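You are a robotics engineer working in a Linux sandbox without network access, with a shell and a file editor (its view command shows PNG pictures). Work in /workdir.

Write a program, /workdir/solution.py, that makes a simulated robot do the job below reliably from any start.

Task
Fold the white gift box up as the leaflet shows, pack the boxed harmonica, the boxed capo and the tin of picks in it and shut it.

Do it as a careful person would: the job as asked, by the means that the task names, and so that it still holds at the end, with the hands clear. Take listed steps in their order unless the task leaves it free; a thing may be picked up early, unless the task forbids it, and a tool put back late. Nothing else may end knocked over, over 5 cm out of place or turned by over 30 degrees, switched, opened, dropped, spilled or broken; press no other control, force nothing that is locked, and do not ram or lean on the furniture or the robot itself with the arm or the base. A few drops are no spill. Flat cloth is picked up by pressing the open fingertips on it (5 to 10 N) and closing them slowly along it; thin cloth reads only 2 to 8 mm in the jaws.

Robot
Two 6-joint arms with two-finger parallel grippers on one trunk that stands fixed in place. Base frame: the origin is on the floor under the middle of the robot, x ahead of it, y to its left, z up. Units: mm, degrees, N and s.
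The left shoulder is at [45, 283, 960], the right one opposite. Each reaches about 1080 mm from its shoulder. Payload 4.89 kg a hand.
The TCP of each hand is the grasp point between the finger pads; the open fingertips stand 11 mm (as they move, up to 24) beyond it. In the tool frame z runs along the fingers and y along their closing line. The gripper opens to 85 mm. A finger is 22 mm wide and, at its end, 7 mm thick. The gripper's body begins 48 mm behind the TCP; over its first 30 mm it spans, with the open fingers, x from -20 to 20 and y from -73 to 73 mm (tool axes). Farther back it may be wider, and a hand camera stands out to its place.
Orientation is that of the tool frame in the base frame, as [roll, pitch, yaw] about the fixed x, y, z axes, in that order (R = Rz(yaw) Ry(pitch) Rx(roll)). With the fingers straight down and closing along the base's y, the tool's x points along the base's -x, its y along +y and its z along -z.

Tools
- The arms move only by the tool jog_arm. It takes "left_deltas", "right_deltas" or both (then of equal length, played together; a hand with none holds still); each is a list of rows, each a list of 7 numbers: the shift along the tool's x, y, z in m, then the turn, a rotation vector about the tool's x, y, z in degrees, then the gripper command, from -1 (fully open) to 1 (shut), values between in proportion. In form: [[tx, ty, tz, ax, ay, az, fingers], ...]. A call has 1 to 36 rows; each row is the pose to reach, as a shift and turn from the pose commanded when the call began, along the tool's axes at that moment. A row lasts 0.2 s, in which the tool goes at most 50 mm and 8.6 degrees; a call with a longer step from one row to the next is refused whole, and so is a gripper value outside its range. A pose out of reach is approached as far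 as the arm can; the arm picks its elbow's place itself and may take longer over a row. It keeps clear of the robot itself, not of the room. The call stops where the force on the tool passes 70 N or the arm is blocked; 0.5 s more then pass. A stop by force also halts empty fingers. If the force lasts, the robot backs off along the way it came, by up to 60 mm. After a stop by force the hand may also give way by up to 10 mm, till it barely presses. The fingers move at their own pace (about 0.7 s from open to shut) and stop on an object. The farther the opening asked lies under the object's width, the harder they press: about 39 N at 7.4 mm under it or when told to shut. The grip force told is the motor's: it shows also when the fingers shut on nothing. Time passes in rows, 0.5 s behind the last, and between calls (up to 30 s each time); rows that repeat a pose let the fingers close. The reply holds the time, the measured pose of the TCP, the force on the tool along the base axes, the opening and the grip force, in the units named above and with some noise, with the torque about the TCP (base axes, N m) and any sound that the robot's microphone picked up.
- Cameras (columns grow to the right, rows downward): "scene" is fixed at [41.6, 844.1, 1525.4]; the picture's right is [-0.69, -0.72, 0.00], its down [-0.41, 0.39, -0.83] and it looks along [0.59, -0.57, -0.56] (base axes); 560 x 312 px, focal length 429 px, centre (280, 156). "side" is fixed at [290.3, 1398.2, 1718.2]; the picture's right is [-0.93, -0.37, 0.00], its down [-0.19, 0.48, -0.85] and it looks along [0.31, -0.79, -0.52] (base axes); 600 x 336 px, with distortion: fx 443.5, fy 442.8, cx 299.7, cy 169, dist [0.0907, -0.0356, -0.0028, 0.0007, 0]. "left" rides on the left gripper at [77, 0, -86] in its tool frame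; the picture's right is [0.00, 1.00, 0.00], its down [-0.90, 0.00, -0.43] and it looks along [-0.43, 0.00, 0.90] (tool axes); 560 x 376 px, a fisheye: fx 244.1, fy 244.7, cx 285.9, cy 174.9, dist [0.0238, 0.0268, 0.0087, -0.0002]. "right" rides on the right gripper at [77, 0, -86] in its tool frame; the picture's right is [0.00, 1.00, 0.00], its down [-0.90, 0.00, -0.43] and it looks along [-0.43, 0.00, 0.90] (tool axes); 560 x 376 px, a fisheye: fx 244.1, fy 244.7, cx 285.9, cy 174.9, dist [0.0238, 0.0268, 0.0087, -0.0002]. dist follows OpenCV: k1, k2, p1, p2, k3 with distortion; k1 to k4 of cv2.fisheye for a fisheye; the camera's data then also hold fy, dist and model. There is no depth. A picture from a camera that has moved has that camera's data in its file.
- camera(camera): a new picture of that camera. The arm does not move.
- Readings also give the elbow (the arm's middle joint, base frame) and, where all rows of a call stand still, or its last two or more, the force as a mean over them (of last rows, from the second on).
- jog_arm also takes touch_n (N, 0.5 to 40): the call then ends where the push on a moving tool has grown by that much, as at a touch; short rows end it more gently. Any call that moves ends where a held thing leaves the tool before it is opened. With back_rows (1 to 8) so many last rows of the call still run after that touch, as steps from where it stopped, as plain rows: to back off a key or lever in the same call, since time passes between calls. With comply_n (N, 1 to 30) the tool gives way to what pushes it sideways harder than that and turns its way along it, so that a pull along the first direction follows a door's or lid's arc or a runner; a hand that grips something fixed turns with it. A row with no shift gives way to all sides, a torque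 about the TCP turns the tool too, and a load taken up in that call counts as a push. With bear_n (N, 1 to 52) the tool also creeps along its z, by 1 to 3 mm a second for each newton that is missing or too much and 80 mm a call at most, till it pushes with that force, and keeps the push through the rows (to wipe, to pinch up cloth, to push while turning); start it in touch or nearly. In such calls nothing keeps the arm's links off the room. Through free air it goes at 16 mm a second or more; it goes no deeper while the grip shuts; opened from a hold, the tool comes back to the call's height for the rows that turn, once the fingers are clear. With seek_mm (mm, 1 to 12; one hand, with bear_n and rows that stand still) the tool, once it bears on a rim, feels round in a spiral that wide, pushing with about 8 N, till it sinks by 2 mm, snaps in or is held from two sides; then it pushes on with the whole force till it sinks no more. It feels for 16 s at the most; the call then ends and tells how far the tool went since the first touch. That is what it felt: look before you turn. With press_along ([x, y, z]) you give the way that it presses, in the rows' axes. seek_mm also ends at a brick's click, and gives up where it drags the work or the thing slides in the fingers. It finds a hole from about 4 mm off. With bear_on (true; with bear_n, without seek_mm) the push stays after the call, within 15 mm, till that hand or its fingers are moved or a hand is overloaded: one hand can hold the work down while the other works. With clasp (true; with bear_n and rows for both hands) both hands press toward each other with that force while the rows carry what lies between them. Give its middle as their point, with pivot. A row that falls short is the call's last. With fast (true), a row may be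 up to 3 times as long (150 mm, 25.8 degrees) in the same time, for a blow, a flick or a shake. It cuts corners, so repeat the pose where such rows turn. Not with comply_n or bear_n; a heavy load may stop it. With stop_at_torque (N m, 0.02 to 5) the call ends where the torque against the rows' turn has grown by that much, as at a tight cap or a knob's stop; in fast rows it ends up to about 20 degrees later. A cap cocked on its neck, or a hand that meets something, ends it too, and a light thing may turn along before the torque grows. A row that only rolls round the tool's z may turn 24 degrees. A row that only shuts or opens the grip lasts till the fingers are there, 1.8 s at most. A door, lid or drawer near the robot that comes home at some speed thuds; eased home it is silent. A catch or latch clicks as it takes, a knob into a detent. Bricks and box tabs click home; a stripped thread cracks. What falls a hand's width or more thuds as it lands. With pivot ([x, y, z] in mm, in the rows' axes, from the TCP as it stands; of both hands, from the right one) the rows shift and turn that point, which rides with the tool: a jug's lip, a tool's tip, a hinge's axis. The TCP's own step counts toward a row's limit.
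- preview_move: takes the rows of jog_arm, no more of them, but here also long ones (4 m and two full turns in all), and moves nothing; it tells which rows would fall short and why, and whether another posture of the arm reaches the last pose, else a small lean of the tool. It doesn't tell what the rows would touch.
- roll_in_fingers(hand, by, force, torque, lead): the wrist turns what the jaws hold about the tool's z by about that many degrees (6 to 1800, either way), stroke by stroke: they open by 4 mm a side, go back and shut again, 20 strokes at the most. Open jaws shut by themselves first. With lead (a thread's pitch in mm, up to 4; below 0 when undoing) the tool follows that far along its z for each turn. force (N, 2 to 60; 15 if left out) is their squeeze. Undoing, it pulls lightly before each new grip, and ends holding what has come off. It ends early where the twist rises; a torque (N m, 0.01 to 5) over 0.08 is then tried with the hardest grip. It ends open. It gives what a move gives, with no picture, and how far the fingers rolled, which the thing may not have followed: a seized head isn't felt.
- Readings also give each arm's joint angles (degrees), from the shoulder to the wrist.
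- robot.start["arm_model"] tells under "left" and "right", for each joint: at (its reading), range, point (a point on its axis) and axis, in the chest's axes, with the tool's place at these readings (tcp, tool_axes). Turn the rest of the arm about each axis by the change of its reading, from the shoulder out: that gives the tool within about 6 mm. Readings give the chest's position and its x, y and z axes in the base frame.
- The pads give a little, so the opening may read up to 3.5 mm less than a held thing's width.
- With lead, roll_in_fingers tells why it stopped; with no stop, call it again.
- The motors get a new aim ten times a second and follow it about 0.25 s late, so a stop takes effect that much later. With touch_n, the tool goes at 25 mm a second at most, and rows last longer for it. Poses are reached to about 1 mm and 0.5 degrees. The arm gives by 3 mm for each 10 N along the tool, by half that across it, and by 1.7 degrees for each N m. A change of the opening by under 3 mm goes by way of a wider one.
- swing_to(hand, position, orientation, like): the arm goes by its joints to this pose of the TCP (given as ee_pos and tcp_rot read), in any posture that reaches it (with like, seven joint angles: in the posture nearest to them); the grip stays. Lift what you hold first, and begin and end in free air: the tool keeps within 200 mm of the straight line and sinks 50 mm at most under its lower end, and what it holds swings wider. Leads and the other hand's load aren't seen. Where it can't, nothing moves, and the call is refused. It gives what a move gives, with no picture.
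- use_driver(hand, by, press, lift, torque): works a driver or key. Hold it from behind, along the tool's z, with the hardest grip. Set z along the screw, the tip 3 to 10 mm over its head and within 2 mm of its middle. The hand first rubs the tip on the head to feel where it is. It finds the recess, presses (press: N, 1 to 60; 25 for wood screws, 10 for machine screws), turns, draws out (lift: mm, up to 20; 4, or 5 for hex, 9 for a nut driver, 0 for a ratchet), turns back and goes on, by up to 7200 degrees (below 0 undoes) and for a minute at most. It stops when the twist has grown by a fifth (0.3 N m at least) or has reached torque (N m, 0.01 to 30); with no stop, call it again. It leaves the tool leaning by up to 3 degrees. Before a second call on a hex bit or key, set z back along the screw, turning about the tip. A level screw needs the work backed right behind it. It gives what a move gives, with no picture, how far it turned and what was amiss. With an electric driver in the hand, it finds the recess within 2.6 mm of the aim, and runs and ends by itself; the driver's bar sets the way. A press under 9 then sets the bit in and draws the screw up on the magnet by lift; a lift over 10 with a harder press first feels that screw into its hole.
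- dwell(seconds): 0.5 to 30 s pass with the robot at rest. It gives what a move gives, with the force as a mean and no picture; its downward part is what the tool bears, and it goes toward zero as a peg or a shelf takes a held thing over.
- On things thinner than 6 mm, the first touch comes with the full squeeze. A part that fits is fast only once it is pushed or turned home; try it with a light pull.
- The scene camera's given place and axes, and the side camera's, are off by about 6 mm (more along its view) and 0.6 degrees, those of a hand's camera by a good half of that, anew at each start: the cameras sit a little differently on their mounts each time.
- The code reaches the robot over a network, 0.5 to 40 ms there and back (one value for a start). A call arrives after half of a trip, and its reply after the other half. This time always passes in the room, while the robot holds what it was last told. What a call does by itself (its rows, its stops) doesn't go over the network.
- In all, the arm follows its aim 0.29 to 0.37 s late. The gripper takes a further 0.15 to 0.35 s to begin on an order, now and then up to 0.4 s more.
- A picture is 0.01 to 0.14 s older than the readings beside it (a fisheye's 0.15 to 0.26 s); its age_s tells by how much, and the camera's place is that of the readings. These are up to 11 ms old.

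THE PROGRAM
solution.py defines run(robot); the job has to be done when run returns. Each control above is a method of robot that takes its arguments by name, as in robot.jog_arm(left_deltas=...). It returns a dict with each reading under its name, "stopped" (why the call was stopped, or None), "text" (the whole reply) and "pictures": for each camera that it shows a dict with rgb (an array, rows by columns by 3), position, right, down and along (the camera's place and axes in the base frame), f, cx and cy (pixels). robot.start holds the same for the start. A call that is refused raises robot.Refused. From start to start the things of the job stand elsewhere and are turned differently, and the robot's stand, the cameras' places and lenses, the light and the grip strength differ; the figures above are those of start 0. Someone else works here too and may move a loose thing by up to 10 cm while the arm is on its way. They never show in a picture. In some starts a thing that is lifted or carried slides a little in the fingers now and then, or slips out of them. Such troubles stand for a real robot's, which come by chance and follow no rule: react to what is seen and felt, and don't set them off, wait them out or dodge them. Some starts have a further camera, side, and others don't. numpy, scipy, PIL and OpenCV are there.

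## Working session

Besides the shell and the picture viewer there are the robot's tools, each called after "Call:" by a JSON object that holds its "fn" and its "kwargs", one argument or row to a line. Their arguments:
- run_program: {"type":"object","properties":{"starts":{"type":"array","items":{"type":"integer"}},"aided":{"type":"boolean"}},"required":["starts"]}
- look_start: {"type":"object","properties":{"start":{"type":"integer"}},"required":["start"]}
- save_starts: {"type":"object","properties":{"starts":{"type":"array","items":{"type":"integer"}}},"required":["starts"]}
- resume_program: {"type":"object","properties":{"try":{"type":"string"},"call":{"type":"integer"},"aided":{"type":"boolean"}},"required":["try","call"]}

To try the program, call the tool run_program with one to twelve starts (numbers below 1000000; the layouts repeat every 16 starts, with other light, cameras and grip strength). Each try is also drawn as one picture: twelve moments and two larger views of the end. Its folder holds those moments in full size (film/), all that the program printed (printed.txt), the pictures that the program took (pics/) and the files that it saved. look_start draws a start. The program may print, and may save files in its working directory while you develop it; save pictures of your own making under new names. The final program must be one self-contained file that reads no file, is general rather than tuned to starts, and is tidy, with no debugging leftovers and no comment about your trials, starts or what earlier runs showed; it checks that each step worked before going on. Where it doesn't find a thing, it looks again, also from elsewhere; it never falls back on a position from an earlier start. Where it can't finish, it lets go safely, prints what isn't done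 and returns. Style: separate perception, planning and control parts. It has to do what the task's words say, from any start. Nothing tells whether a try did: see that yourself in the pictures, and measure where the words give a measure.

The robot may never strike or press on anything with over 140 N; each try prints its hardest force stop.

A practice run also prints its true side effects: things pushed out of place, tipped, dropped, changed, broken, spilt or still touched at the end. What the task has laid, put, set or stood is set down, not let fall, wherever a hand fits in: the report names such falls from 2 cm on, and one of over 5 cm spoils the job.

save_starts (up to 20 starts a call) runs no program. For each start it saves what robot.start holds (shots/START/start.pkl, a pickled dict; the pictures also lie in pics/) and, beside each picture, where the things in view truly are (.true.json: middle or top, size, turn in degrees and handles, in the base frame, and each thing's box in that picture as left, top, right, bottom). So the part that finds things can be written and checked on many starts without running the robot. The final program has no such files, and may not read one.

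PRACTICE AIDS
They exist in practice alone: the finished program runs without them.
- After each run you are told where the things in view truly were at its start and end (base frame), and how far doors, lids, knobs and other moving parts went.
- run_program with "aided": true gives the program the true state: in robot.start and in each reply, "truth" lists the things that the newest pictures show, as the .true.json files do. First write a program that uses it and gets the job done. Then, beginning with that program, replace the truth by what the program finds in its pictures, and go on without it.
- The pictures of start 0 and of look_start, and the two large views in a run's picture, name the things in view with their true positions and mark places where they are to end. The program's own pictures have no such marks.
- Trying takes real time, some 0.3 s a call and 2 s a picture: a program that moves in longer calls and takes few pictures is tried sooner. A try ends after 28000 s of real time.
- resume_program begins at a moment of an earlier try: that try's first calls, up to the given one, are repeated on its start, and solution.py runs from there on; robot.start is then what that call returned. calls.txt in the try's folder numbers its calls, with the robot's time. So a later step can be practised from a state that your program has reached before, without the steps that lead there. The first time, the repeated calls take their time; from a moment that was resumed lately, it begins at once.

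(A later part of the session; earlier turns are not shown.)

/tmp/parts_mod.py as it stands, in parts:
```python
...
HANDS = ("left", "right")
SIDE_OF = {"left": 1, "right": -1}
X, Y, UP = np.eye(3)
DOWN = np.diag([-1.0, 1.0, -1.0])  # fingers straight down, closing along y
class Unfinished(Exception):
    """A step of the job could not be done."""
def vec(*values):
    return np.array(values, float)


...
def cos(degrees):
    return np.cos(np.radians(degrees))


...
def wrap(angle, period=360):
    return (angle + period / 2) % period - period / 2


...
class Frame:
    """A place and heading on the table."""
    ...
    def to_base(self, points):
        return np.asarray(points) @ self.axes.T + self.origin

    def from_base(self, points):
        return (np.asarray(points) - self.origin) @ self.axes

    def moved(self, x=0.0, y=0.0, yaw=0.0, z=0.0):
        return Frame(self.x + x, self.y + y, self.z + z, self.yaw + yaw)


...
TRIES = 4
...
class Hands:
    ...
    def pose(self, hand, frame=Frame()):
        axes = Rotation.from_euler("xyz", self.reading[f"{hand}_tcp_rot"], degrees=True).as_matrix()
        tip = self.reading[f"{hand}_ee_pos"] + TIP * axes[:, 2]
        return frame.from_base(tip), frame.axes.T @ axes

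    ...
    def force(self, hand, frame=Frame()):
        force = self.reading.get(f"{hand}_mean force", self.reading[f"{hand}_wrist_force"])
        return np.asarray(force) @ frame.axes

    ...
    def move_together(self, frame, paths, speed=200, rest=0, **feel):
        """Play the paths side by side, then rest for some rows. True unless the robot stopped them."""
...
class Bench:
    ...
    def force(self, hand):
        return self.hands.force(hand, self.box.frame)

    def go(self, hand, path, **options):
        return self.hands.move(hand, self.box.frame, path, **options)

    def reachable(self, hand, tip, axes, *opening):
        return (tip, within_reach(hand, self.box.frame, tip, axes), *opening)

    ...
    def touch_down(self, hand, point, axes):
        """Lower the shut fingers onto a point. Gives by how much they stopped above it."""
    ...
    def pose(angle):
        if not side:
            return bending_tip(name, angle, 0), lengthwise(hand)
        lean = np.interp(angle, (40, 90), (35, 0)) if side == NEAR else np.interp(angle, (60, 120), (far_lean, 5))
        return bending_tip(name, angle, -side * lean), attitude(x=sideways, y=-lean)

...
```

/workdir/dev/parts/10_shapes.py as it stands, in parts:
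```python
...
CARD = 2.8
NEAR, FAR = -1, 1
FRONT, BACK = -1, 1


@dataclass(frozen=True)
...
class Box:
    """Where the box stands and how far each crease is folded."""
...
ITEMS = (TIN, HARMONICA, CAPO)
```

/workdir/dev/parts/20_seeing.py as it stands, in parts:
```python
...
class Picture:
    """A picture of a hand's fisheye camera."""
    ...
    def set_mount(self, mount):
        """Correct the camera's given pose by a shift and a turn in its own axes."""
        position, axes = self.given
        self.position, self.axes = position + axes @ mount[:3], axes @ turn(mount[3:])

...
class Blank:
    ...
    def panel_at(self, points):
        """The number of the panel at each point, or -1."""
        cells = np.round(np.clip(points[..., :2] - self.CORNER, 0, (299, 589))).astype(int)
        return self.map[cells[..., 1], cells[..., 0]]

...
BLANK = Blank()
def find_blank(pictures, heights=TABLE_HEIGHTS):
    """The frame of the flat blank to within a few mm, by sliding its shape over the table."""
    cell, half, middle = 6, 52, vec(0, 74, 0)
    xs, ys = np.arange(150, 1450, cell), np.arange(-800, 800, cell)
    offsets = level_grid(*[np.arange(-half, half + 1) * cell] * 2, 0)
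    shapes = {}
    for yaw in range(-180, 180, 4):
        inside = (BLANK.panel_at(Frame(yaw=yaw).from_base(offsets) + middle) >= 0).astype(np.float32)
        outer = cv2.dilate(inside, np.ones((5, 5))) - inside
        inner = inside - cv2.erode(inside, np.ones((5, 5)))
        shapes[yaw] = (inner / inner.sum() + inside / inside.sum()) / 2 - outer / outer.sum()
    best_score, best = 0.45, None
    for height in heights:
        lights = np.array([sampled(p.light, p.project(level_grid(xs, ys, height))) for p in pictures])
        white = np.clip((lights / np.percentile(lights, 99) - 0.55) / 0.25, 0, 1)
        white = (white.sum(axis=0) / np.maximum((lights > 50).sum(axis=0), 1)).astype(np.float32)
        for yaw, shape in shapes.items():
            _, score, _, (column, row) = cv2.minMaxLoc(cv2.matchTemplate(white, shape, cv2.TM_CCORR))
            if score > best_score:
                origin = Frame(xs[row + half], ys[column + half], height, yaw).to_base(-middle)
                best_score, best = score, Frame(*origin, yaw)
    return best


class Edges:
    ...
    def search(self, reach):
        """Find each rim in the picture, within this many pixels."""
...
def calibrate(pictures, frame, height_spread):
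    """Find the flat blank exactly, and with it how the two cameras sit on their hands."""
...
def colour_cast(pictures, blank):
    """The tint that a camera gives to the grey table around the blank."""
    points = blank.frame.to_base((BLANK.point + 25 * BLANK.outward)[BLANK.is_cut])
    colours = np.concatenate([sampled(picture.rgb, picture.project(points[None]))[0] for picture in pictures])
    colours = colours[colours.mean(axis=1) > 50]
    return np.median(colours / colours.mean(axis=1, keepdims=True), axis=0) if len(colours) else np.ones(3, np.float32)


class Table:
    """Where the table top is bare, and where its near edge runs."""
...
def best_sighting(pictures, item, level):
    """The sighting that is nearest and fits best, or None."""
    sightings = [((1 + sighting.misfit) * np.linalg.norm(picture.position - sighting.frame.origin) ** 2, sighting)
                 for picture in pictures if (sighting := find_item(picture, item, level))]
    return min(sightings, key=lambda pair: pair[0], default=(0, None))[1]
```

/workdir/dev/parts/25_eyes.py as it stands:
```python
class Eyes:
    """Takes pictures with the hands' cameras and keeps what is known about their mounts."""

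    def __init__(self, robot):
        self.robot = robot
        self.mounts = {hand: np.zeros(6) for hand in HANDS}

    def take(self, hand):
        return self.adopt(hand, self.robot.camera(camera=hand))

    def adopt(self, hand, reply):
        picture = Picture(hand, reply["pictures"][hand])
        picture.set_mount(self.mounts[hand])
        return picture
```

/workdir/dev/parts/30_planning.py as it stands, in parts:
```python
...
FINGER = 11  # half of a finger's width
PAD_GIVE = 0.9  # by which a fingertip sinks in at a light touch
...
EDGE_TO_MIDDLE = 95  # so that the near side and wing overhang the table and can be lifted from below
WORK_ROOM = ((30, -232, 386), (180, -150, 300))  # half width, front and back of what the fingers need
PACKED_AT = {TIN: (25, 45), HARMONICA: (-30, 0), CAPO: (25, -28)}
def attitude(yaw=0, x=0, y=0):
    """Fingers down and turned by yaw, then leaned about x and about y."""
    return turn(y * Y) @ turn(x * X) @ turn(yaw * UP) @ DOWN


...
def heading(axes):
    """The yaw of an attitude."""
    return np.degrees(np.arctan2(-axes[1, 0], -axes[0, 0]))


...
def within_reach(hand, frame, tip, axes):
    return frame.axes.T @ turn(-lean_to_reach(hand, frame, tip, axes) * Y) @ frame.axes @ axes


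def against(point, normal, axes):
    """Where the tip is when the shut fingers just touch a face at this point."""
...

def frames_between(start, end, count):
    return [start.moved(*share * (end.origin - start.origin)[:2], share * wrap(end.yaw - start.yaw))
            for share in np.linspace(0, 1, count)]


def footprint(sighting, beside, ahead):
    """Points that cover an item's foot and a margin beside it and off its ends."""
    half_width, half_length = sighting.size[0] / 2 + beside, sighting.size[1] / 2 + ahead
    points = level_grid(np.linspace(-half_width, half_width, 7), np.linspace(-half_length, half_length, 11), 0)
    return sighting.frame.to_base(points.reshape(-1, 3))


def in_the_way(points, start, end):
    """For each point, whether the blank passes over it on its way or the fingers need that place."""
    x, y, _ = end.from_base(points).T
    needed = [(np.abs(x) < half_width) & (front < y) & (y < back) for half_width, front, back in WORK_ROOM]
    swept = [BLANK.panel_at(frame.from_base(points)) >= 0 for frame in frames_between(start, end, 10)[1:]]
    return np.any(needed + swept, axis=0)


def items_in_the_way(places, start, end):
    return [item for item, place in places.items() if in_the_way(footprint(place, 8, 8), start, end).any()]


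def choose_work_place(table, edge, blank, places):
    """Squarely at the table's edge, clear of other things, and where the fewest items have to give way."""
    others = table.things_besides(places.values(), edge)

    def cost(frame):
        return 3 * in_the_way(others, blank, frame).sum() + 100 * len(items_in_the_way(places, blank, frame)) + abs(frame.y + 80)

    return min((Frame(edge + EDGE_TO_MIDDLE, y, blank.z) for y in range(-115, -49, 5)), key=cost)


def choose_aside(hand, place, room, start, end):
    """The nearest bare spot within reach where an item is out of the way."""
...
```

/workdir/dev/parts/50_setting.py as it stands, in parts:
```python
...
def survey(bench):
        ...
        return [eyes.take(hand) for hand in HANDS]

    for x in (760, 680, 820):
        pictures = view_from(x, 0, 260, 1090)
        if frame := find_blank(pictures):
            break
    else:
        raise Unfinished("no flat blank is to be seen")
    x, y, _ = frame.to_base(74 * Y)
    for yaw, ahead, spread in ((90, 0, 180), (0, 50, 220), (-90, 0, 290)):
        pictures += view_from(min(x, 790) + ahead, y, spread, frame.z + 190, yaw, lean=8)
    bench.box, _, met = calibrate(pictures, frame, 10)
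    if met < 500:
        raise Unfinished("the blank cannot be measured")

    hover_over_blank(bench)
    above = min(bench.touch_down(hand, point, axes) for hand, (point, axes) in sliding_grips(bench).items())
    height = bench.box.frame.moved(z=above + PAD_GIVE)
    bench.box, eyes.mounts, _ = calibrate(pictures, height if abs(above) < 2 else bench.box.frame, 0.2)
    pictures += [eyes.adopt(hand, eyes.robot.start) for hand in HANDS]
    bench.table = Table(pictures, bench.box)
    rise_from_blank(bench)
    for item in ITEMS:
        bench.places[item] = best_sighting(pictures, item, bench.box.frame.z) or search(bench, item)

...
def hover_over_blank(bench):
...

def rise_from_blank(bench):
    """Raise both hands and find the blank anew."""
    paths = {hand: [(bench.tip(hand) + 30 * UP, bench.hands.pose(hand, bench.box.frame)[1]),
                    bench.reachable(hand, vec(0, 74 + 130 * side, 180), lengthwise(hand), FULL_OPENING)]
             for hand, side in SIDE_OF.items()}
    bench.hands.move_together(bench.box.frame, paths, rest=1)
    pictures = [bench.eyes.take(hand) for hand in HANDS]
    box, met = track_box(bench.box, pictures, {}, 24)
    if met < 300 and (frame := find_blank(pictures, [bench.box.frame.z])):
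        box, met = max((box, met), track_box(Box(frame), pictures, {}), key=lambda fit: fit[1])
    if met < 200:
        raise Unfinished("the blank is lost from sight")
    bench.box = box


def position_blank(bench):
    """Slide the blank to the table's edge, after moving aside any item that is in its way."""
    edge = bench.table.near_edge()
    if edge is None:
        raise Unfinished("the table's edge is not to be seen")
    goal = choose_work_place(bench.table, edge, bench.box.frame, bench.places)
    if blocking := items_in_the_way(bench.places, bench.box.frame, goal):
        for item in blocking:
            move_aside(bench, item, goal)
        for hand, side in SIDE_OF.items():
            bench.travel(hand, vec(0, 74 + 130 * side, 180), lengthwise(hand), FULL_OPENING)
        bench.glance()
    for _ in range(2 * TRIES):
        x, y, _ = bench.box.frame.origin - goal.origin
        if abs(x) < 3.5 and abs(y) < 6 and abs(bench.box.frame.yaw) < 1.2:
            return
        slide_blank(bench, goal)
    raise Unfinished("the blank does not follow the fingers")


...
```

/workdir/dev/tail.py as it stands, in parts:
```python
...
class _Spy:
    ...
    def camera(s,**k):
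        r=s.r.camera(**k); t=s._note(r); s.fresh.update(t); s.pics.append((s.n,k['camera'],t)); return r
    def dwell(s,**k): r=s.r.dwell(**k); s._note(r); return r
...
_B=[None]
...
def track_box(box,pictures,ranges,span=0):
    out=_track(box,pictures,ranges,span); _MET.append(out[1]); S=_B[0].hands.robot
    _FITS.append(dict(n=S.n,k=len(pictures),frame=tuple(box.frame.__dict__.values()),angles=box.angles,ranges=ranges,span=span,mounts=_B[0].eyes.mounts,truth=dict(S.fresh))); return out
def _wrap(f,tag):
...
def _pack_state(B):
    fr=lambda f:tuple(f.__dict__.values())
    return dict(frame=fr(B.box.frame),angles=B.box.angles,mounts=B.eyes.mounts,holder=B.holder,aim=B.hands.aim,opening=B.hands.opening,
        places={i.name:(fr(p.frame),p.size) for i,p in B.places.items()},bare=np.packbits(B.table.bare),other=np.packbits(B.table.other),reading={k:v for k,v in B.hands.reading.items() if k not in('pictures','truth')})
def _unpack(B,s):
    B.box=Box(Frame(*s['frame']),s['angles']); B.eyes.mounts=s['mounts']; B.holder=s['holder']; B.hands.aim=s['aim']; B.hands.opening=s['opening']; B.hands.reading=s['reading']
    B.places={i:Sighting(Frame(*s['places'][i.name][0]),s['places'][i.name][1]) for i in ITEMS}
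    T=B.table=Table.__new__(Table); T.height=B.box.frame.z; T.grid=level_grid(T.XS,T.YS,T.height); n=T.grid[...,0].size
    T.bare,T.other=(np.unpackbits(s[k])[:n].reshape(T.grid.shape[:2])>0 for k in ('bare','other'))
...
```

View /workdir/v/a.png

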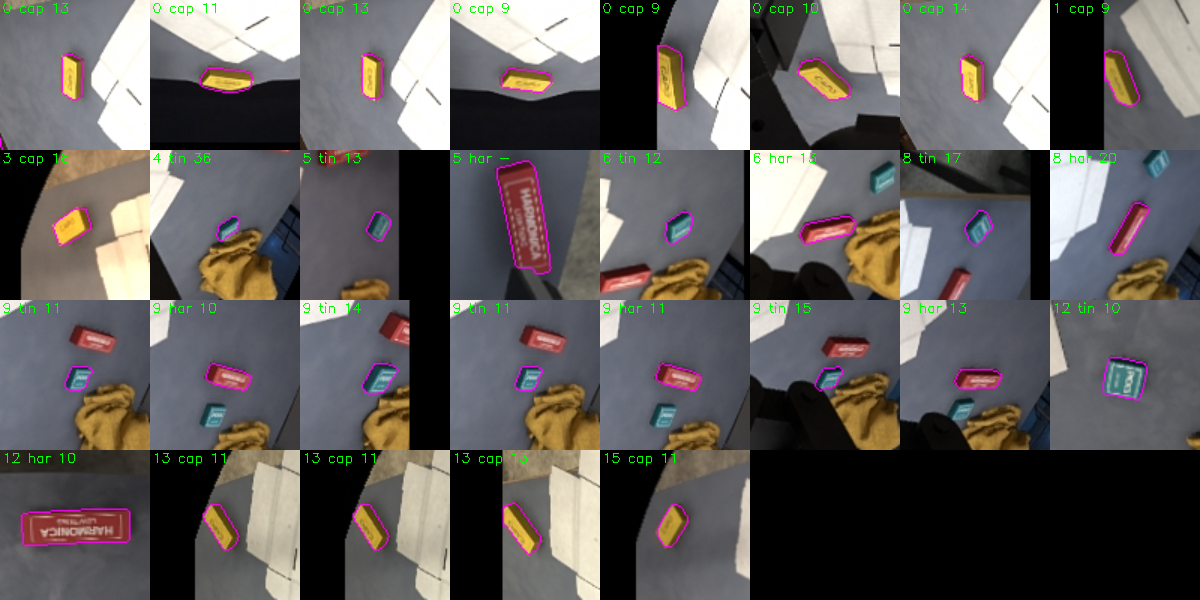

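```bash
cd /workdir && python3 - <<'E'
p='dev/parts/30_planning.py'; s=open(p).read()
a=s.index('def frames_between'); b=s.index('def footprint')
s=s[:a]+'''def frames_between(start, end, count):
    return [start.moved(*share * (end.origin - start.origin)[:2], share * wrap(end.yaw - start.yaw))
            for share in np.linspace(0, 1, count)]


def is_square(frame, goal):
    return abs(frame.x - goal.x) < 3.5 and abs(frame.yaw) < 1.2


def strokes(start, goal):
    """Where the pushes end that take the flat blank to its goal: one runs along it, one squares it."""
    middle = start.to_base(MIDDLE)
    squared = Frame(goal.x, middle[1] + (goal.x - middle[0]) * np.tan(np.radians(start.yaw / 2)) - MIDDLE[1], goal.z)
    shift = start.axes[:2, 1] * (goal.y - squared.y)
    if np.linalg.norm(shift) < 9:
        return [] if is_square(start, goal) else [squared]
    if is_square(start, goal):
        return [start.moved(*shift)]
    return [start.moved(*shift), goal] if middle[0] + shift[0] > goal.x - 25 else [squared, goal]


def pushers(start, end):
    """For each hand that takes part in a stroke, where its tip touches the blank's rim, and the way out there."""
    x, y, _ = start.from_base(end.origin)
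    if abs(x) < 0.1 and start.yaw == end.yaw:
        return {"right": (vec(0, -202.5, 0), -Y)} if y > 0 else {"left": (vec(0, 353.5, 0), Y)}
    rims = {}
    for hand, (half_width, along) in zip(HANDS, ((121, 237), (132.7, -40))):
        way = (end.to_base(along * Y) - start.to_base(along * Y)) @ (start.axes + end.axes)[:, 0]
        side = FAR if way < 0 else NEAR
        rims[hand] = vec(side * (half_width + FINGER), along, 0), side * X
    return rims


'''+s[b:]
s=s.replace('''    swept = [BLANK.panel_at(frame.from_base(points)) >= 0 for frame in frames_between(start, end, 10)[1:]]
    return np.any(needed + swept, axis=0)
''','''    ends = strokes(start, end)
    for before, after in zip([start, *ends], ends):
        fingers = [tip + 5 * out for tip, out in pushers(before, after).values()]
        for frame in frames_between(before, after, 8):
            local = frame.from_base(points)
            needed += [BLANK.panel_at(local) >= 0, *(np.abs(local - tip)[:, :2].max(axis=1) < 18 for tip in fingers)]
    return np.any(needed, axis=0)
''')
s=s.replace('''WORK_ROOM =''','''WORK_ROOM =''')
open(p,'w').write(s)
p='dev/parts/10_shapes.py'; s=open(p).read()
s=s.replace('''FRONT, BACK = -1, 1
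''','''FRONT, BACK = -1, 1
MIDDLE = vec(0, 74, 0)  # of the flat blank
''')
open(p,'w').write(s)
p='dev/parts/20_seeing.py'; s=open(p).read()
s=s.replace("cell, half, middle = 6, 52, vec(0, 74, 0)","cell, half = 6, 52").replace("from_base(offsets) + middle)","from_base(offsets) + MIDDLE)").replace("to_base(-middle)","to_base(-MIDDLE)")
open(p,'w').write(s)
p='dev/parts/25_eyes.py'; open(p,'w').write('''class Eyes:
    """Takes pictures with the hands' cameras and keeps what is known about their mounts and colours."""

    def __init__(self, robot):
        self.robot = robot
        self.mounts = {hand: np.zeros(6) for hand in HANDS}
        self.casts = {hand: np.ones(3, np.float32) for hand in HANDS}

    def take(self, hand):
        return self.corrected(Picture(hand, self.robot.camera(camera=hand)["pictures"][hand]))

    def corrected(self, picture):
        picture.set_mount(self.mounts[picture.hand])
        picture.cast = self.casts[picture.hand]
        return picture


''')
p='dev/parts/50_setting.py'; s=open(p).read()
s=s.replace("frame.to_base(74 * Y)","frame.to_base(MIDDLE)")
a=s.index('    hover_over_blank(bench)\n    above'); b=s.index('def rise_from_blank')
s=s[:a]+'''    if cos(frame.yaw) < 0.3:
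        raise Unfinished("the blank lies the wrong way round for the arms")

    points = dict(zip(HANDS, (vec(0, 190, CARD), vec(0, -40, CARD))))
    hover(bench, points)
    above = min(bench.touch_down(hand, point, leaning_apart(hand)) for hand, point in points.items())
    felt = bench.box.frame.moved(z=above + PAD_GIVE)
    bench.box, eyes.mounts, _ = calibrate(pictures, felt if abs(above) < 2 else bench.box.frame, 0.2)
    eyes.casts = {hand: colour_cast([picture for picture in pictures if picture.hand == hand], bench.box) for hand in HANDS}
    pictures += [Picture(hand, eyes.robot.start["pictures"][hand]) for hand in HANDS]
    pictures = [eyes.corrected(picture) for picture in pictures]
    bench.table = Table(pictures, bench.box)
    rise_from_blank(bench)
    for item in ITEMS:
        bench.places[item] = best_sighting(pictures, item, bench.box.frame.z) or search(bench, item)


def leaning_apart(hand):
    return attitude(x=-18 * SIDE_OF[hand])


def hover(bench, points):
    """Bring the shut fingers of the hands just over these points."""
    for hand in points:
        if abs(heading(bench.hands.pose(hand, bench.box.frame)[1])) > 120:
            bench.go(hand, [bench.reachable(hand, bench.tip(hand), DOWN)])
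    paths = {hand: [bench.reachable(hand, point + height * UP, leaning_apart(hand), 0) for height in (100, 20)]
             for hand, point in points.items()}
    bench.hands.move_together(bench.box.frame, paths, rest=1)


'''+s[b:]
s=s.replace("vec(0, 74 + 130 * side, 180)","MIDDLE + vec(0, 130 * side, 180)")
a=s.index('    for _ in range(2 * TRIES):\n        x, y, _')
s=s[:a]+'''    for _ in range(3 * TRIES):
        ends = strokes(bench.box.frame, goal)
        if not ends:
            return
        push_blank(bench, ends[0])
    raise Unfinished("the blank does not go where it is pushed")


def push_blank(bench, end):
    """Push the flat blank by its rim, with the fingertips grazing the table."""
    start, rims = bench.box.frame, pushers(bench.box.frame, end)

    def grazing(hand, frame, tip):
        axes = within_reach(hand, frame, tip, leaning_apart(hand))
        return frame.to_base(tip + (against(tip, UP, axes)[2] - 1.2) * UP), frame.axes @ axes

    hover(bench, {hand: tip + 6 * out for hand, (tip, out) in rims.items()})
    paths = {hand: [grazing(hand, start, tip + 6 * out), *(grazing(hand, frame, tip) for frame in frames_between(start, end, 8))]
             for hand, (tip, out) in rims.items()}
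    bench.hands.move_together(Frame(), {hand: path[:1] for hand, path in paths.items()}, speed=60, rest=1)
    if max(bench.force(hand)[2] for hand in rims) < 7:
        bench.hands.move_together(Frame(), paths, speed=50, rest=1)
        bench.box = Box(end)
    rise_from_blank(bench)


'''
open(p,'w').write(s)
p='dev/tail.py'; s=open(p).read()
s=s.replace("mounts=B.eyes.mounts,holder","mounts=B.eyes.mounts,casts=B.eyes.casts,holder").replace("B.eyes.mounts=s['mounts'];","B.eyes.mounts=s['mounts']; B.eyes.casts=s['casts'];")
s=s.replace("mounts=_B[0].eyes.mounts,truth","mounts=_B[0].eyes.mounts,files=[p.file for p in pictures],truth")
s=s.replace("s.pics.append((s.n,k['camera'],t)); return r","s.pics.append((s.n,k['camera'],t)); s.raw[s.n]={**r['pictures'][k['camera']],'rgb':cv2.imencode('.png',np.asarray(r['pictures'][k['camera']]['rgb']))[1]} if 0 else None; return r")
open(p,'w').write(s)
E
cat dev/parts/50_setting.py | sed -n 1,35p; cat runs/040_start3/pics/024_left.json; ls runs/040_start3; sed -n 30,40p runs/040_start3/calls.txt
```

```text
# ---------------------------------------------------------------------------- the job: finding and placing the blank


def survey(bench):
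    """Find the blank, the table and the items, and learn how the cameras sit."""
    hands, eyes = bench.hands, bench.eyes

    def view_from(x, y, spread, z, yaw=0, lean=0):
        paths = {hand: [(vec(x, y + spread * side, z), attitude(-side * yaw, y=-lean), FULL_OPENING)]
                 for hand, side in SIDE_OF.items()}
        hands.move_together(Frame(), paths, rest=1)
        return [eyes.take(hand) for hand in HANDS]

    for x in (760, 680, 820):
        pictures = view_from(x, 0, 260, 1090)
        if frame := find_blank(pictures):
            break
    else:
        raise Unfinished("no flat blank is to be seen")
    x, y, _ = frame.to_base(MIDDLE)
    for yaw, ahead, spread in ((90, 0, 180), (0, 50, 220), (-90, 0, 290)):
        pictures += view_from(min(x, 790) + ahead, y, spread, frame.z + 190, yaw, lean=8)
    bench.box, _, met = calibrate(pictures, frame, 10)
    if met < 500:
        raise Unfinished("the blank cannot be measured")

    if cos(frame.yaw) < 0.3:
        raise Unfinished("the blank lies the wrong way round for the arms")

    points = dict(zip(HANDS, (vec(0, 190, CARD), vec(0, -40, CARD))))
    hover(bench, points)
    above = min(bench.touch_down(hand, point, leaning_apart(hand)) for hand, point in points.items())
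    felt = bench.box.frame.moved(z=above + PAD_GIVE)
    bench.box, eyes.mounts, _ = calibrate(pictures, felt if abs(above) < 2 else bench.box.frame, 0.2)
    eyes.casts = {hand: colour_cast([picture for picture in pictures if picture.hand == hand], bench.box) for hand in HANDS}
{"position": [672.2, 332.1, 960.9], "right": [0.9687, 0.2484, 0.0023], "down": [0.2235, -0.8756, 0.4283], "along": [0.1084, -0.4143, -0.9037], "f": 244.1, "cx": 285.9, "cy": 174.9, "fy": 244.7, "dist": [0.0238, 0.0268, 0.0087, -0.0002], "model": "fisheye", "age_s": 0.168}calls.txt
film
film.png
fits.pkl
log.txt
pics
printed.txt
solution.py
state1.pkl
truths.pkl
30 41.4 s camera
31 44.9 s jog_arm
32 44.9 s camera
33 46.7 s jog_arm
34 46.7 s camera
35 48.8 s jog_arm
36 48.8 s camera
37 51.3 s jog_arm
38 51.3 s camera
```

```bash
cd /workdir && python3 - <<'E'
p='dev/tail.py'; s=open(p).read()
s=s.replace("files=[p.file for p in pictures],","casts=_B[0].eyes.casts,views=[(p.hand,p.given[0]) for p in pictures],")
s=s.replace(" s.raw[s.n]={**r['pictures'][k['camera']],'rgb':cv2.imencode('.png',np.asarray(r['pictures'][k['camera']]['rgb']))[1]} if 0 else None;","")
s=s.replace("*ex)","*[e.replace('the force on the tool changed by as much as was asked','TOUCH').split('; the commanded')[0] for e in ex])")
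open(p,'w').write(s)
p='dev/parts/50_setting.py'; s=open(p).read()
s=s.replace('''measured")

    if cos''','''measured")
    if cos''')
open(p,'w').write(s)
E
ls runs/040_start3/pics/*.png | wc -l; dev/b 2
```

```text
24
```

Call:
{"fn": "run_program", "kwargs": {
  "starts": [3,0,13],
  "aided": true
}}

```text
start 3: the program ran to its end; ended at 282 s after 98 calls; force stops 0; side effects: fan box is still touched; picture: runs/041_start3/film.png
truly, at the start (base frame, mm): white gift box middle [755.0, -102.0, 741.0], turned 2.0 degrees; boxed harmonica middle [786.0, 318.0, 750.0], turned -90.0 degrees; white gift box inside top [755.0, -100.0, 743.0], turned 2.0 degrees; boxed capo middle [643.0, -340.0, 749.0], turned 12.0 degrees; tin of picks middle [680.0, 300.0, 748.0], turned 13.0 degrees; white gift box lid flap middle [746.0, 223.0, 741.0], turned to -0.0 degrees (shut 90.0, open 0.0); white gift box lid middle [749.0, 119.0, 741.0], turned to 0.0 degrees (shut 90.0, open 0.0); white gift box left lid wing middle [651.0, 120.0, 741.0], turned to 0.0 degrees (shut 90.0, open 0.0); white gift box left front ear middle [650.0, -217.0, 741.0], turned to -0.0 degrees (shut 90.0, open 0.0); white gift box right lid wing middle [846.0, 125.0, 741.0], turned to 0.0 degrees (shut 90.0, open 0.0); white gift box wall top middle [759.0, -245.0, 741.0], turned to -0.0 degrees (shut 90.0, open 0.0); white gift box inner wall middle [760.0, -274.0, 741.0], turned to -0.0 degrees (shut 90.0, open 0.0); white gift box front wall middle [758.0, -215.0, 741.0], turned to -0.0 degrees (shut 90.0, open 0.0); white gift box left side middle [647.0, -105.0, 741.0], turned to -0.0 degrees (shut 90.0, open 0.0); white gift box back wall middle [752.0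, 11.0, 741.0], turned to -0.0 degrees (shut 90.0, open 0.0); white gift box left back ear middle [644.0, 8.0, 741.0], turned to 0.0 degrees (shut 90.0, open 0.0)
truly, at the end (base frame, mm): white gift box middle [669.0, -87.0, 741.0], turned -1.0 degrees; boxed harmonica middle [786.0, 318.0, 750.0], turned -90.0 degrees; white gift box inside top [669.0, -85.0, 743.0], turned -1.0 degrees; boxed capo middle [640.0, -377.0, 749.0], turned 11.0 degrees; tin of picks middle [669.0, 349.0, 748.0], turned 13.0 degrees; white gift box back wall middle [671.0, 26.0, 742.0], turned to 0.4 degrees (shut 90.0, open 0.0); white gift box left side middle [588.0, -86.0, 768.0], turned to 90.2 degrees (shut 90.0, open 0.0); white gift box right side middle [752.0, -88.0, 768.0], turned to 87.4 degrees (shut 90.0, open 0.0); white gift box right back ear middle [760.0, 24.0, 768.0], turned to -13.4 degrees (shut 90.0, open 0.0); white gift box left back ear middle [577.0, 25.0, 768.0], turned to -24.3 degrees (shut 90.0, open 0.0); white gift box front wall middle [667.0, -200.0, 742.0], turned to -0.0 degrees (shut 90.0, open 0.0); white gift box lid middle [672.0, 134.0, 742.0], turned to -0.4 degrees (shut 90.0, open 0.0); white gift box right front ear middle [757.0, -200.0, 768.0], turned to -13.3 degrees (shut 90.0, open 0.0); white gift box left front ear middle [574.0, -195.0, 768.0], turned to -24.3 degrees (shut 90.0, open 0.0); white gift box wall top middle [667.0, -230.0, 742.0], turned to -0.0 degrees (shut 90.0, open 0.0); white gift box left lid wing middle [575.0, 139.0, 742.0], turned to 0.0 degrees (shut 90.0, open 0.0)
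truly, parts that move: white gift box lid flap turns from 90 (shut) to 0 (open) degrees: -0 at the start, -0 to -0 on the way, 0 at the end; white gift box lid turns from 90 (shut) to 0 (open) degrees: 0 at the start, -0.4 to 0 on the way, -0.4 at the end; white gift box left lid wing turns from 90 (shut) to 0 (open) degrees: 0 at the start, 0 to 0 on the way, 0 at the end; white gift box left front ear turns from 90 (shut) to 0 (open) degrees: -0 at the start, -45.9 to -0 on the way, -24.3 at the end; white gift box right lid wing turns from 90 (shut) to 0 (open) degrees: 0 at the start, 0 to 0 on the way, -0 at the end; white gift box wall top turns from 90 (shut) to 0 (open) degrees: -0 at the start, -0 to -0 on the way, -0 at the end; white gift box inner wall turns from 90 (shut) to 0 (open) degrees: -0 at the start, -0 to -0 on the way, -0 at the end; white gift box front wall turns from 90 (shut) to 0 (open) degrees: -0 at the start, -0 to -0 on the way, -0 at the end
OK 0:24s 1:105s 2:282s

start 0: the program ran to its end; ended at 365 s after 131 calls; force stops 0; side effects: fan box is still touched; picture: runs/041_start0/film.png
truly, at the start (base frame, mm): white gift box middle [833.0, -120.0, 741.0], turned 37.0 degrees; boxed harmonica middle [766.0, 389.0, 750.0], turned 127.0 degrees; white gift box inside top [832.0, -118.0, 743.0], turned 37.0 degrees; boxed capo middle [803.0, -343.0, 749.0], turned -118.0 degrees; tin of picks middle [919.0, 384.0, 748.0], turned 149.0 degrees; white gift box lid flap middle [637.0, 139.0, 741.0], turned to -0.0 degrees (shut 90.0, open 0.0); white gift box right lid wing middle [775.0, 119.0, 741.0], turned to 0.0 degrees (shut 90.0, open 0.0); white gift box lid middle [700.0, 57.0, 741.0], turned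 to -0.0 degrees (shut 90.0, open 0.0); white gift box left lid wing middle [620.0, 1.0, 741.0], turned to 0.0 degrees (shut 90.0, open 0.0); white gift box left side middle [747.0, -185.0, 741.0], turned to -0.0 degrees (shut 90.0, open 0.0); white gift box left back ear middle [679.0, -95.0, 741.0], turned to 0.0 degrees (shut 90.0, open 0.0); white gift box left front ear middle [815.0, -274.0, 741.0], turned to -0.0 degrees (shut 90.0, open 0.0); white gift box right back ear middle [851.0, 35.0, 741.0], turned to 0.0 degrees (shut 90.0, open 0.0); white gift box back wall middle [765.0, -29.0, 741.0], turned to -0.0 degrees (shut 90.0, open 0.0)
truly, at the end (base frame, mm): white gift box middle [771.0, -86.0, 741.0], turned 0.0 degrees; boxed harmonica middle [766.0, 389.0, 750.0], turned 127.0 degrees; white gift box inside top [771.0, -84.0, 743.0], turned 0.0 degrees; boxed capo middle [798.0, -373.0, 749.0], turned -118.0 degrees; tin of picks middle [919.0, 384.0, 748.0], turned 149.0 degrees; white gift box back wall middle [771.0, 27.0, 742.0], turned to 0.5 degrees (shut 90.0, open 0.0); white gift box left side middle [689.0, -86.0, 768.0], turned to 89.2 degrees (shut 90.0, open 0.0); white gift box right side middle [854.0, -86.0, 768.0], turned to 86.7 degrees (shut 90.0, open 0.0); white gift box left back ear middle [679.0, 25.0, 768.0], turned to -20.3 degrees (shut 90.0, open 0.0); white gift box right back ear middle [860.0, 26.0, 767.0], turned to -11.8 degrees (shut 90.0, open 0.0); white gift box front wall middle [771.0, -199.0, 742.0], turned to -0.0 degrees (shut 90.0, open 0.0); white gift box left front ear middle [679.0, -197.0, 768.0], turned to -20.4 degrees (shut 90.0, open 0.0); white gift box lid middle [771.0, 135.0, 742.0], turned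 to -0.4 degrees (shut 90.0, open 0.0); white gift box right front ear middle [860.0, -198.0, 768.0], turned to -11.8 degrees (shut 90.0, open 0.0); white gift box wall top middle [771.0, -229.0, 742.0], turned to -0.0 degrees (shut 90.0, open 0.0); white gift box left lid wing middle [673.0, 139.0, 742.0], turned to -0.4 degrees (shut 90.0, open 0.0)
truly, parts that move: white gift box lid flap turns from 90 (shut) to 0 (open) degrees: -0 at the start, -0 to 0.1 on the way, 0.1 at the end; white gift box right lid wing turns from 90 (shut) to 0 (open) degrees: 0 at the start, 0 to 0 on the way, 0 at the end; white gift box lid turns from 90 (shut) to 0 (open) degrees: -0 at the start, -0.4 to 0.1 on the way, -0.4 at the end; white gift box left lid wing turns from 90 (shut) to 0 (open) degrees: 0 at the start, -1.5 to 0 on the way, -0.4 at the end; white gift box left side turns from 90 (shut) to 0 (open) degrees: -0 at the start, -0.5 to 149.4 on the way, 89.2 at the end; white gift box left back ear turns from 90 (shut) to 0 (open) degrees: 0 at the start, -39.7 to 0.1 on the way, -20.3 at the end; white gift box left front ear turns from 90 (shut) to 0 (open) degrees: -0 at the start, -39.7 to 0.1 on the way, -20.4 at the end; white gift box right back ear turns from 90 (shut) to 0 (open) degrees: 0 at the start, -25.5 to 0.2 on the way, -11.8 at the end
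OK 0:28s 1:186s 2:365s

start 13: the program ran to its end; ended at 232 s after 60 calls; force stops 0; side effects: fan box is still touched; picture: runs/041_start13/film.png
truly, at the start (base frame, mm): white gift box middle [717.0, -162.0, 741.0], turned -29.0 degrees; boxed harmonica middle [722.0, 424.0, 750.0], turned -171.0 degrees; white gift box inside top [717.0, -161.0, 743.0], turned -29.0 degrees; boxed capo middle [640.0, -417.0, 749.0], turned 122.0 degrees; tin of picks middle [854.0, 262.0, 748.0], turned -85.0 degrees; white gift box inner wall middle [634.0, -314.0, 741.0], turned to -0.0 degrees (shut 90.0, open 0.0); white gift box wall top middle [648.0, -288.0, 741.0], turned to -0.0 degrees (shut 90.0, open 0.0); white gift box front wall middle [662.0, -262.0, 741.0], turned to -0.0 degrees (shut 90.0, open 0.0); white gift box left lid wing middle [739.0, 82.0, 741.0], turned to 0.0 degrees (shut 90.0, open 0.0); white gift box right front ear middle [757.0, -313.0, 741.0], turned to -0.0 degrees (shut 90.0, open 0.0); white gift box left front ear middle [568.0, -209.0, 741.0], turned to -0.0 degrees (shut 90.0, open 0.0); white gift box left back ear middle [676.0, -12.0, 741.0], turned to 0.0 degrees (shut 90.0, open 0.0); white gift box right side middle [811.0, -214.0, 741.0], turned to -0.0 degrees (shut 90.0, open 0.0); white gift box lid middle [823.0, 32.0, 741.0], turned to 0.0 degrees (shut 90.0, open 0.0); white gift box lid flap middle [872.0, 123.0, 741.0], turned to -0.0 degrees (shut 90.0, open 0.0); white gift box left side middle [622.0, -110.0, 741.0], turned to -0.0 degrees (shut 90.0, open 0.0)
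truly, at the end (base frame, mm): white gift box middle [670.0, -123.0, 741.0], turned -1.0 degrees; boxed harmonica middle [722.0, 424.0, 750.0], turned -171.0 degrees; white gift box inside top [670.0, -121.0, 743.0], turned -1.0 degrees; boxed capo middle [640.0, -417.0, 749.0], turned 122.0 degrees; tin of picks middle [854.0, 262.0, 748.0], turned -85.0 degrees; white gift box back wall middle [671.0, -9.0, 741.0], turned to 0.3 degrees (shut 90.0, open 0.0); white gift box left side middle [588.0, -122.0, 768.0], turned to 88.5 degrees (shut 90.0, open 0.0); white gift box right side middle [752.0, -123.0, 768.0], turned to 88.1 degrees (shut 90.0, open 0.0); white gift box left back ear middle [580.0, -11.0, 768.0], turned to -17.7 degrees (shut 90.0, open 0.0); white gift box right back ear middle [761.0, -12.0, 768.0], turned to -15.4 degrees (shut 90.0, open 0.0); white gift box front wall middle [669.0, -236.0, 742.0], turned to -0.0 degrees (shut 90.0, open 0.0); white gift box left front ear middle [577.0, -233.0, 768.0], turned to -17.8 degrees (shut 90.0, open 0.0); white gift box right front ear middle [759.0, -235.0, 768.0], turned to -15.4 degrees (shut 90.0, open 0.0); white gift box lid middle [672.0, 99.0, 742.0], turned to -0.4 degrees (shut 90.0, open 0.0); white gift box wall top middle [668.0, -266.0, 742.0], turned to -0.0 degrees (shut 90.0, open 0.0); white gift box left lid wing middle [574.0, 103.0, 742.0], turned to 0.0 degrees (shut 90.0, open 0.0)
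truly, parts that move: white gift box inner wall turns from 90 (shut) to 0 (open) degrees: -0 at the start, -0 to -0 on the way, -0 at the end; white gift box wall top turns from 90 (shut) to 0 (open) degrees: -0 at the start, -0 to -0 on the way, -0 at the end; white gift box front wall turns from 90 (shut) to 0 (open) degrees: -0 at the start, -0 to -0 on the way, -0 at the end; white gift box left lid wing turns from 90 (shut) to 0 (open) degrees: 0 at the start, 0 to 0 on the way, 0 at the end; white gift box right front ear turns from 90 (shut) to 0 (open) degrees: -0 at the start, -31.2 to -0 on the way, -15.4 at the end; white gift box left front ear turns from 90 (shut) to 0 (open) degrees: -0 at the start, -35.1 to -0 on the way, -17.8 at the end; white gift box left back ear turns from 90 (shut) to 0 (open) degrees: 0 at the start, -35.1 to 0.1 on the way, -17.7 at the end; white gift box right side turns from 90 (shut) to 0 (open) degrees: -0 at the start, -0 to 147.5 on the way, 88.1 at the end
OK 0:26s 1:53s 2:232s
```

```bash
cd /workdir; for s in 3 0 13; do echo start $s; grep -v '^  #' runs/041_start$s/log.txt | cut -c1-200; done; sed -n '/== 2/,$p' runs/041_start13/log.txt | cut -c1-150
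```

```text
start 3
== 0 finding the things
RISE #18 (755.1 -102.0 1.7) err(0.1 -0.0 -0.3) [500] 
== 1 placing the blank
ITEM #20 tin of picks (678.5 301.1 13) (np.int64(44), np.int64(44), 17) fit 0.7 true [([680.0, 300.0, 748.0], 13.0, 0)]
ITEM #22 tin of picks (680.2 300.5 -77) (np.int64(44), np.int64(44), 17) fit 1.7 true [([680.0, 300.0, 748.0], 13.0, 0)]
ITEM #30 tin of picks (668.7 350.7 13) (np.int64(44), np.int64(44), 17) fit 0.9 true [([669.0, 349.0, 748.0], 13.0, 0)]
ITEM #32 capo (642.5 -340.9 12) (np.int64(36), np.int64(75), 18) fit 0.5 true [([643.0, -340.0, 749.0], 12.0, 0)]
ITEM #34 capo (643.1 -340.6 12) (np.int64(36), np.int64(75), 18) fit 0.6 true [([643.0, -340.0, 749.0], 12.0, 0)]
ITEM #40 capo (640.4 -358.9 11) (np.int64(36), np.int64(75), 18) fit 0.4 true [([640.0, -359.0, 749.0], 11.0, 0)]
ITEM #42 capo (640.4 -359.1 11) (np.int64(36), np.int64(75), 18) fit 0.5 true [([640.0, -359.0, 749.0], 11.0, 0)]
ITEM #44 capo (639.7 -358.7 12) (np.int64(36), np.int64(75), 18) fit 0.6 true [([640.0, -359.0, 749.0], 11.0, 0)]
ITEM #52 capo (639.9 -377.8 11) (np.int64(36), np.int64(75), 18) fit 0.4 true [([640.0, -377.0, 749.0], 11.0, 0)]
LOOK #56 (754.6 -102.0 1.5) err(-0.4 0.0 -0.5) [472] 
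RISE #62 (754.5 -86.2 1.5) err(-0.5 -0.2 -0.5) [487] 
RISE #68 (666.7 -85.6 -0.4) err(-0.3 0.4 -0.4) [482] 
== 2 the sides
LOOK #79 (670.2 -87.0 -0.3) err(0.2 -1.0 -0.3) [295] nbe=-31/-24 nfe=-21/-24 ns=91/90
LOOK #98 (669.0 -87.4 -0.9) err(0.0 -0.4 0.1) [224] fbe=-9/-13 ffe=-13/-13 fs=88/87 nbe=-31/-24 nfe=-23/-24 ns=91/90
start 0
== 0 finding the things
RISE #19 (833.7 -120.0 37.0) err(0.7 -0.0 -0.0) [505] 
== 1 placing the blank
ITEM #21 capo (802.0 -343.5 62) (np.int64(36), np.int64(75), 18) fit 0.5 true [([803.0, -343.0, 749.0], -118.0, 0)]
ITEM #23 capo (802.1 -344.0 62) (np.int64(36), np.int64(75), 18) fit 0.7 true [([803.0, -343.0, 749.0], -118.0, 0)]
ITEM #31 capo (798.0 -373.6 62) (np.int64(36), np.int64(75), 18) fit 0.4 true [([798.0, -373.0, 749.0], -118.0, 0)]
LOOK #35 (833.4 -119.9 37.0) err(0.4 0.1 0.0) [506] 
RISE #41 (813.4 -91.5 36.9) err(0.4 -0.5 -0.1) [495] 
RISE #47 (806.0 -80.6 36.9) err(-0.0 -0.6 -0.1) [471] 
RISE #53 (803.8 -77.8 36.8) err(0.8 -0.8 -0.2) [485] 
RISE #59 (802.4 -76.4 36.7) err(0.4 -0.4 -0.3) [498] 
RISE #65 (760.0 -98.8 11.1) err(0.0 -0.8 0.1) [476] 
RISE #71 (768.2 -94.4 11.0) err(0.2 -0.4 0.0) [485] 
RISE #77 (766.5 -86.8 11.0) err(0.5 -0.8 -0.0) [499] 
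RISE #83 (762.1 -90.1 7.0) err(0.1 -0.1 0.0) [481] 
RISE #89 (761.8 -86.1 7.1) err(-0.2 -1.1 0.1) [498] 
RISE #95 (775.8 -84.4 1.5) err(-0.2 -0.4 -0.5) [501] 
RISE #101 (768.2 -85.6 0.5) err(0.2 -0.6 -0.5) [477] 
== 2 the sides
LOOK #112 (772.6 -85.9 0.6) err(0.6 -0.9 -0.4) [287] nbe=-34/-20 nfe=-23/-20 ns=90/89
LOOK #131 (770.9 -87.0 -0.1) err(-0.1 -1.0 -0.1) [242] fbe=-39/-12 ffe=-14/-12 fs=87/87 nbe=-33/-20 nfe=-22/-20 ns=90/89
start 13
== 0 finding the things
RISE #18 (716.3 -162.6 -28.6) err(-0.7 -0.6 0.4) [537] 
== 1 placing the blank
RISE #24 (730.0 -138.1 -28.5) err(-0.0 -1.1 0.5) [503] 
RISE #30 (667.2 -122.4 -0.2) err(-0.8 -0.4 -0.2) [489] 
== 2 the sides
LOOK #41 (671.3 -123.0 -0.0) err(0.3 -0.0 -0.0) [288] nbe=-12/-18 nfe=-18/-18 ns=89/89
LOOK #60 (669.6 -123.3 -0.5) err(-0.4 -0.3 0.5) [241] fbe=-13/-15 ffe=-16/-15 fs=88/88 nbe=-12/-18 nfe=-18/-18 ns=89/88
== 2 the sides
  #31 55.9 l [ 0.1 28.4 23.1] F[0.7 0.  1.1] w0
  #32 57.6 l [-0.1 29.1  9.3] F[ 0.  -0.8  1. ] w0 stopped in row 5 (left hand): TOUCH
  #33 61.7 l [ 0.1 29.1  8.3] F[-9.7  2.1 39.4] w0
  #34 66.7 r [-148.3   -1.8  -15. ] F[ 0.3 -0.4 -0.2] w0
  #35 71.8 r [-56.2   0.7  25. ] F[-12.2  -1.5  12.5] w0
  #38 135.4 r [-109.8    0.8   32.1] F[-0.   0.7 -0.2] w0
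  #39 139.1 r [  1.  -60.1 159.8] F[ 0.2 -0.3  0.1] w85
LOOK #41 (671.3 -123.0 -0.0) err(0.3 -0.0 -0.0) [288] nbe=-12/-18 nfe=-18/-18 ns=89/89
  #42 143.4 r [149.   -0.4  11.1] F[ 0.9  0.5 -0.7] w0
  #43 144.9 r [150.1  -0.4   2. ] F[ 0.  -1.4  1.8] w0 stopped in row 4 (right hand): TOUCH
  #44 146.4 r [144.1  -1.2   4.5] F[18.1  0.8  0.6] w0
  #45 147.9 r [143.9  -1.2   5. ] F[15.7  0.9  0.1] w0
  #46 149.4 r [143.5  -1.5   9.3] F[15.8 -1.  -0. ] w0
  #47 150.9 r [142.4  -1.2  13.7] F[14.1 -1.9 -0.6] w0
  #48 152.4 r [141.   -1.2  18.7] F[15.3 -1.9  0. ] w0
  #49 153.9 r [138.5  -1.2  24.5] F[15.9 -1.3  2. ] w0
  #50 155.4 r [135.5  -1.3  30.2] F[14.4 -1.7  3.2] w0
  #51 156.9 r [131.8  -1.   35.4] F[13.3 -1.5  5.1] w0
  #52 158.4 r [126.6  -1.2  41.2] F[12.3 -0.3  7.1] w0
  #53 159.5 r [151.8  -0.2   9.8] F[ 0.8  0.6 -0.8] w0
  #54 164.6 r [56.8 -0.  27.5] F[ 8.5  0.1 11.6] w0
  #57 228.2 r [114.4   0.4  36.6] F[ 0.2 -0.1 -0.1] w0
  #58 231.9 r [  0.2 -60.  160.6] F[-0.2 -0.2 -0.3] w85
LOOK #60 (669.6 -123.3 -0.5) err(-0.4 -0.3 0.5) [241] fbe=-13/-15 ffe=-16/-15 fs=88/88 nbe=-12/-18 nfe=-18/-18 ns=89/88
```

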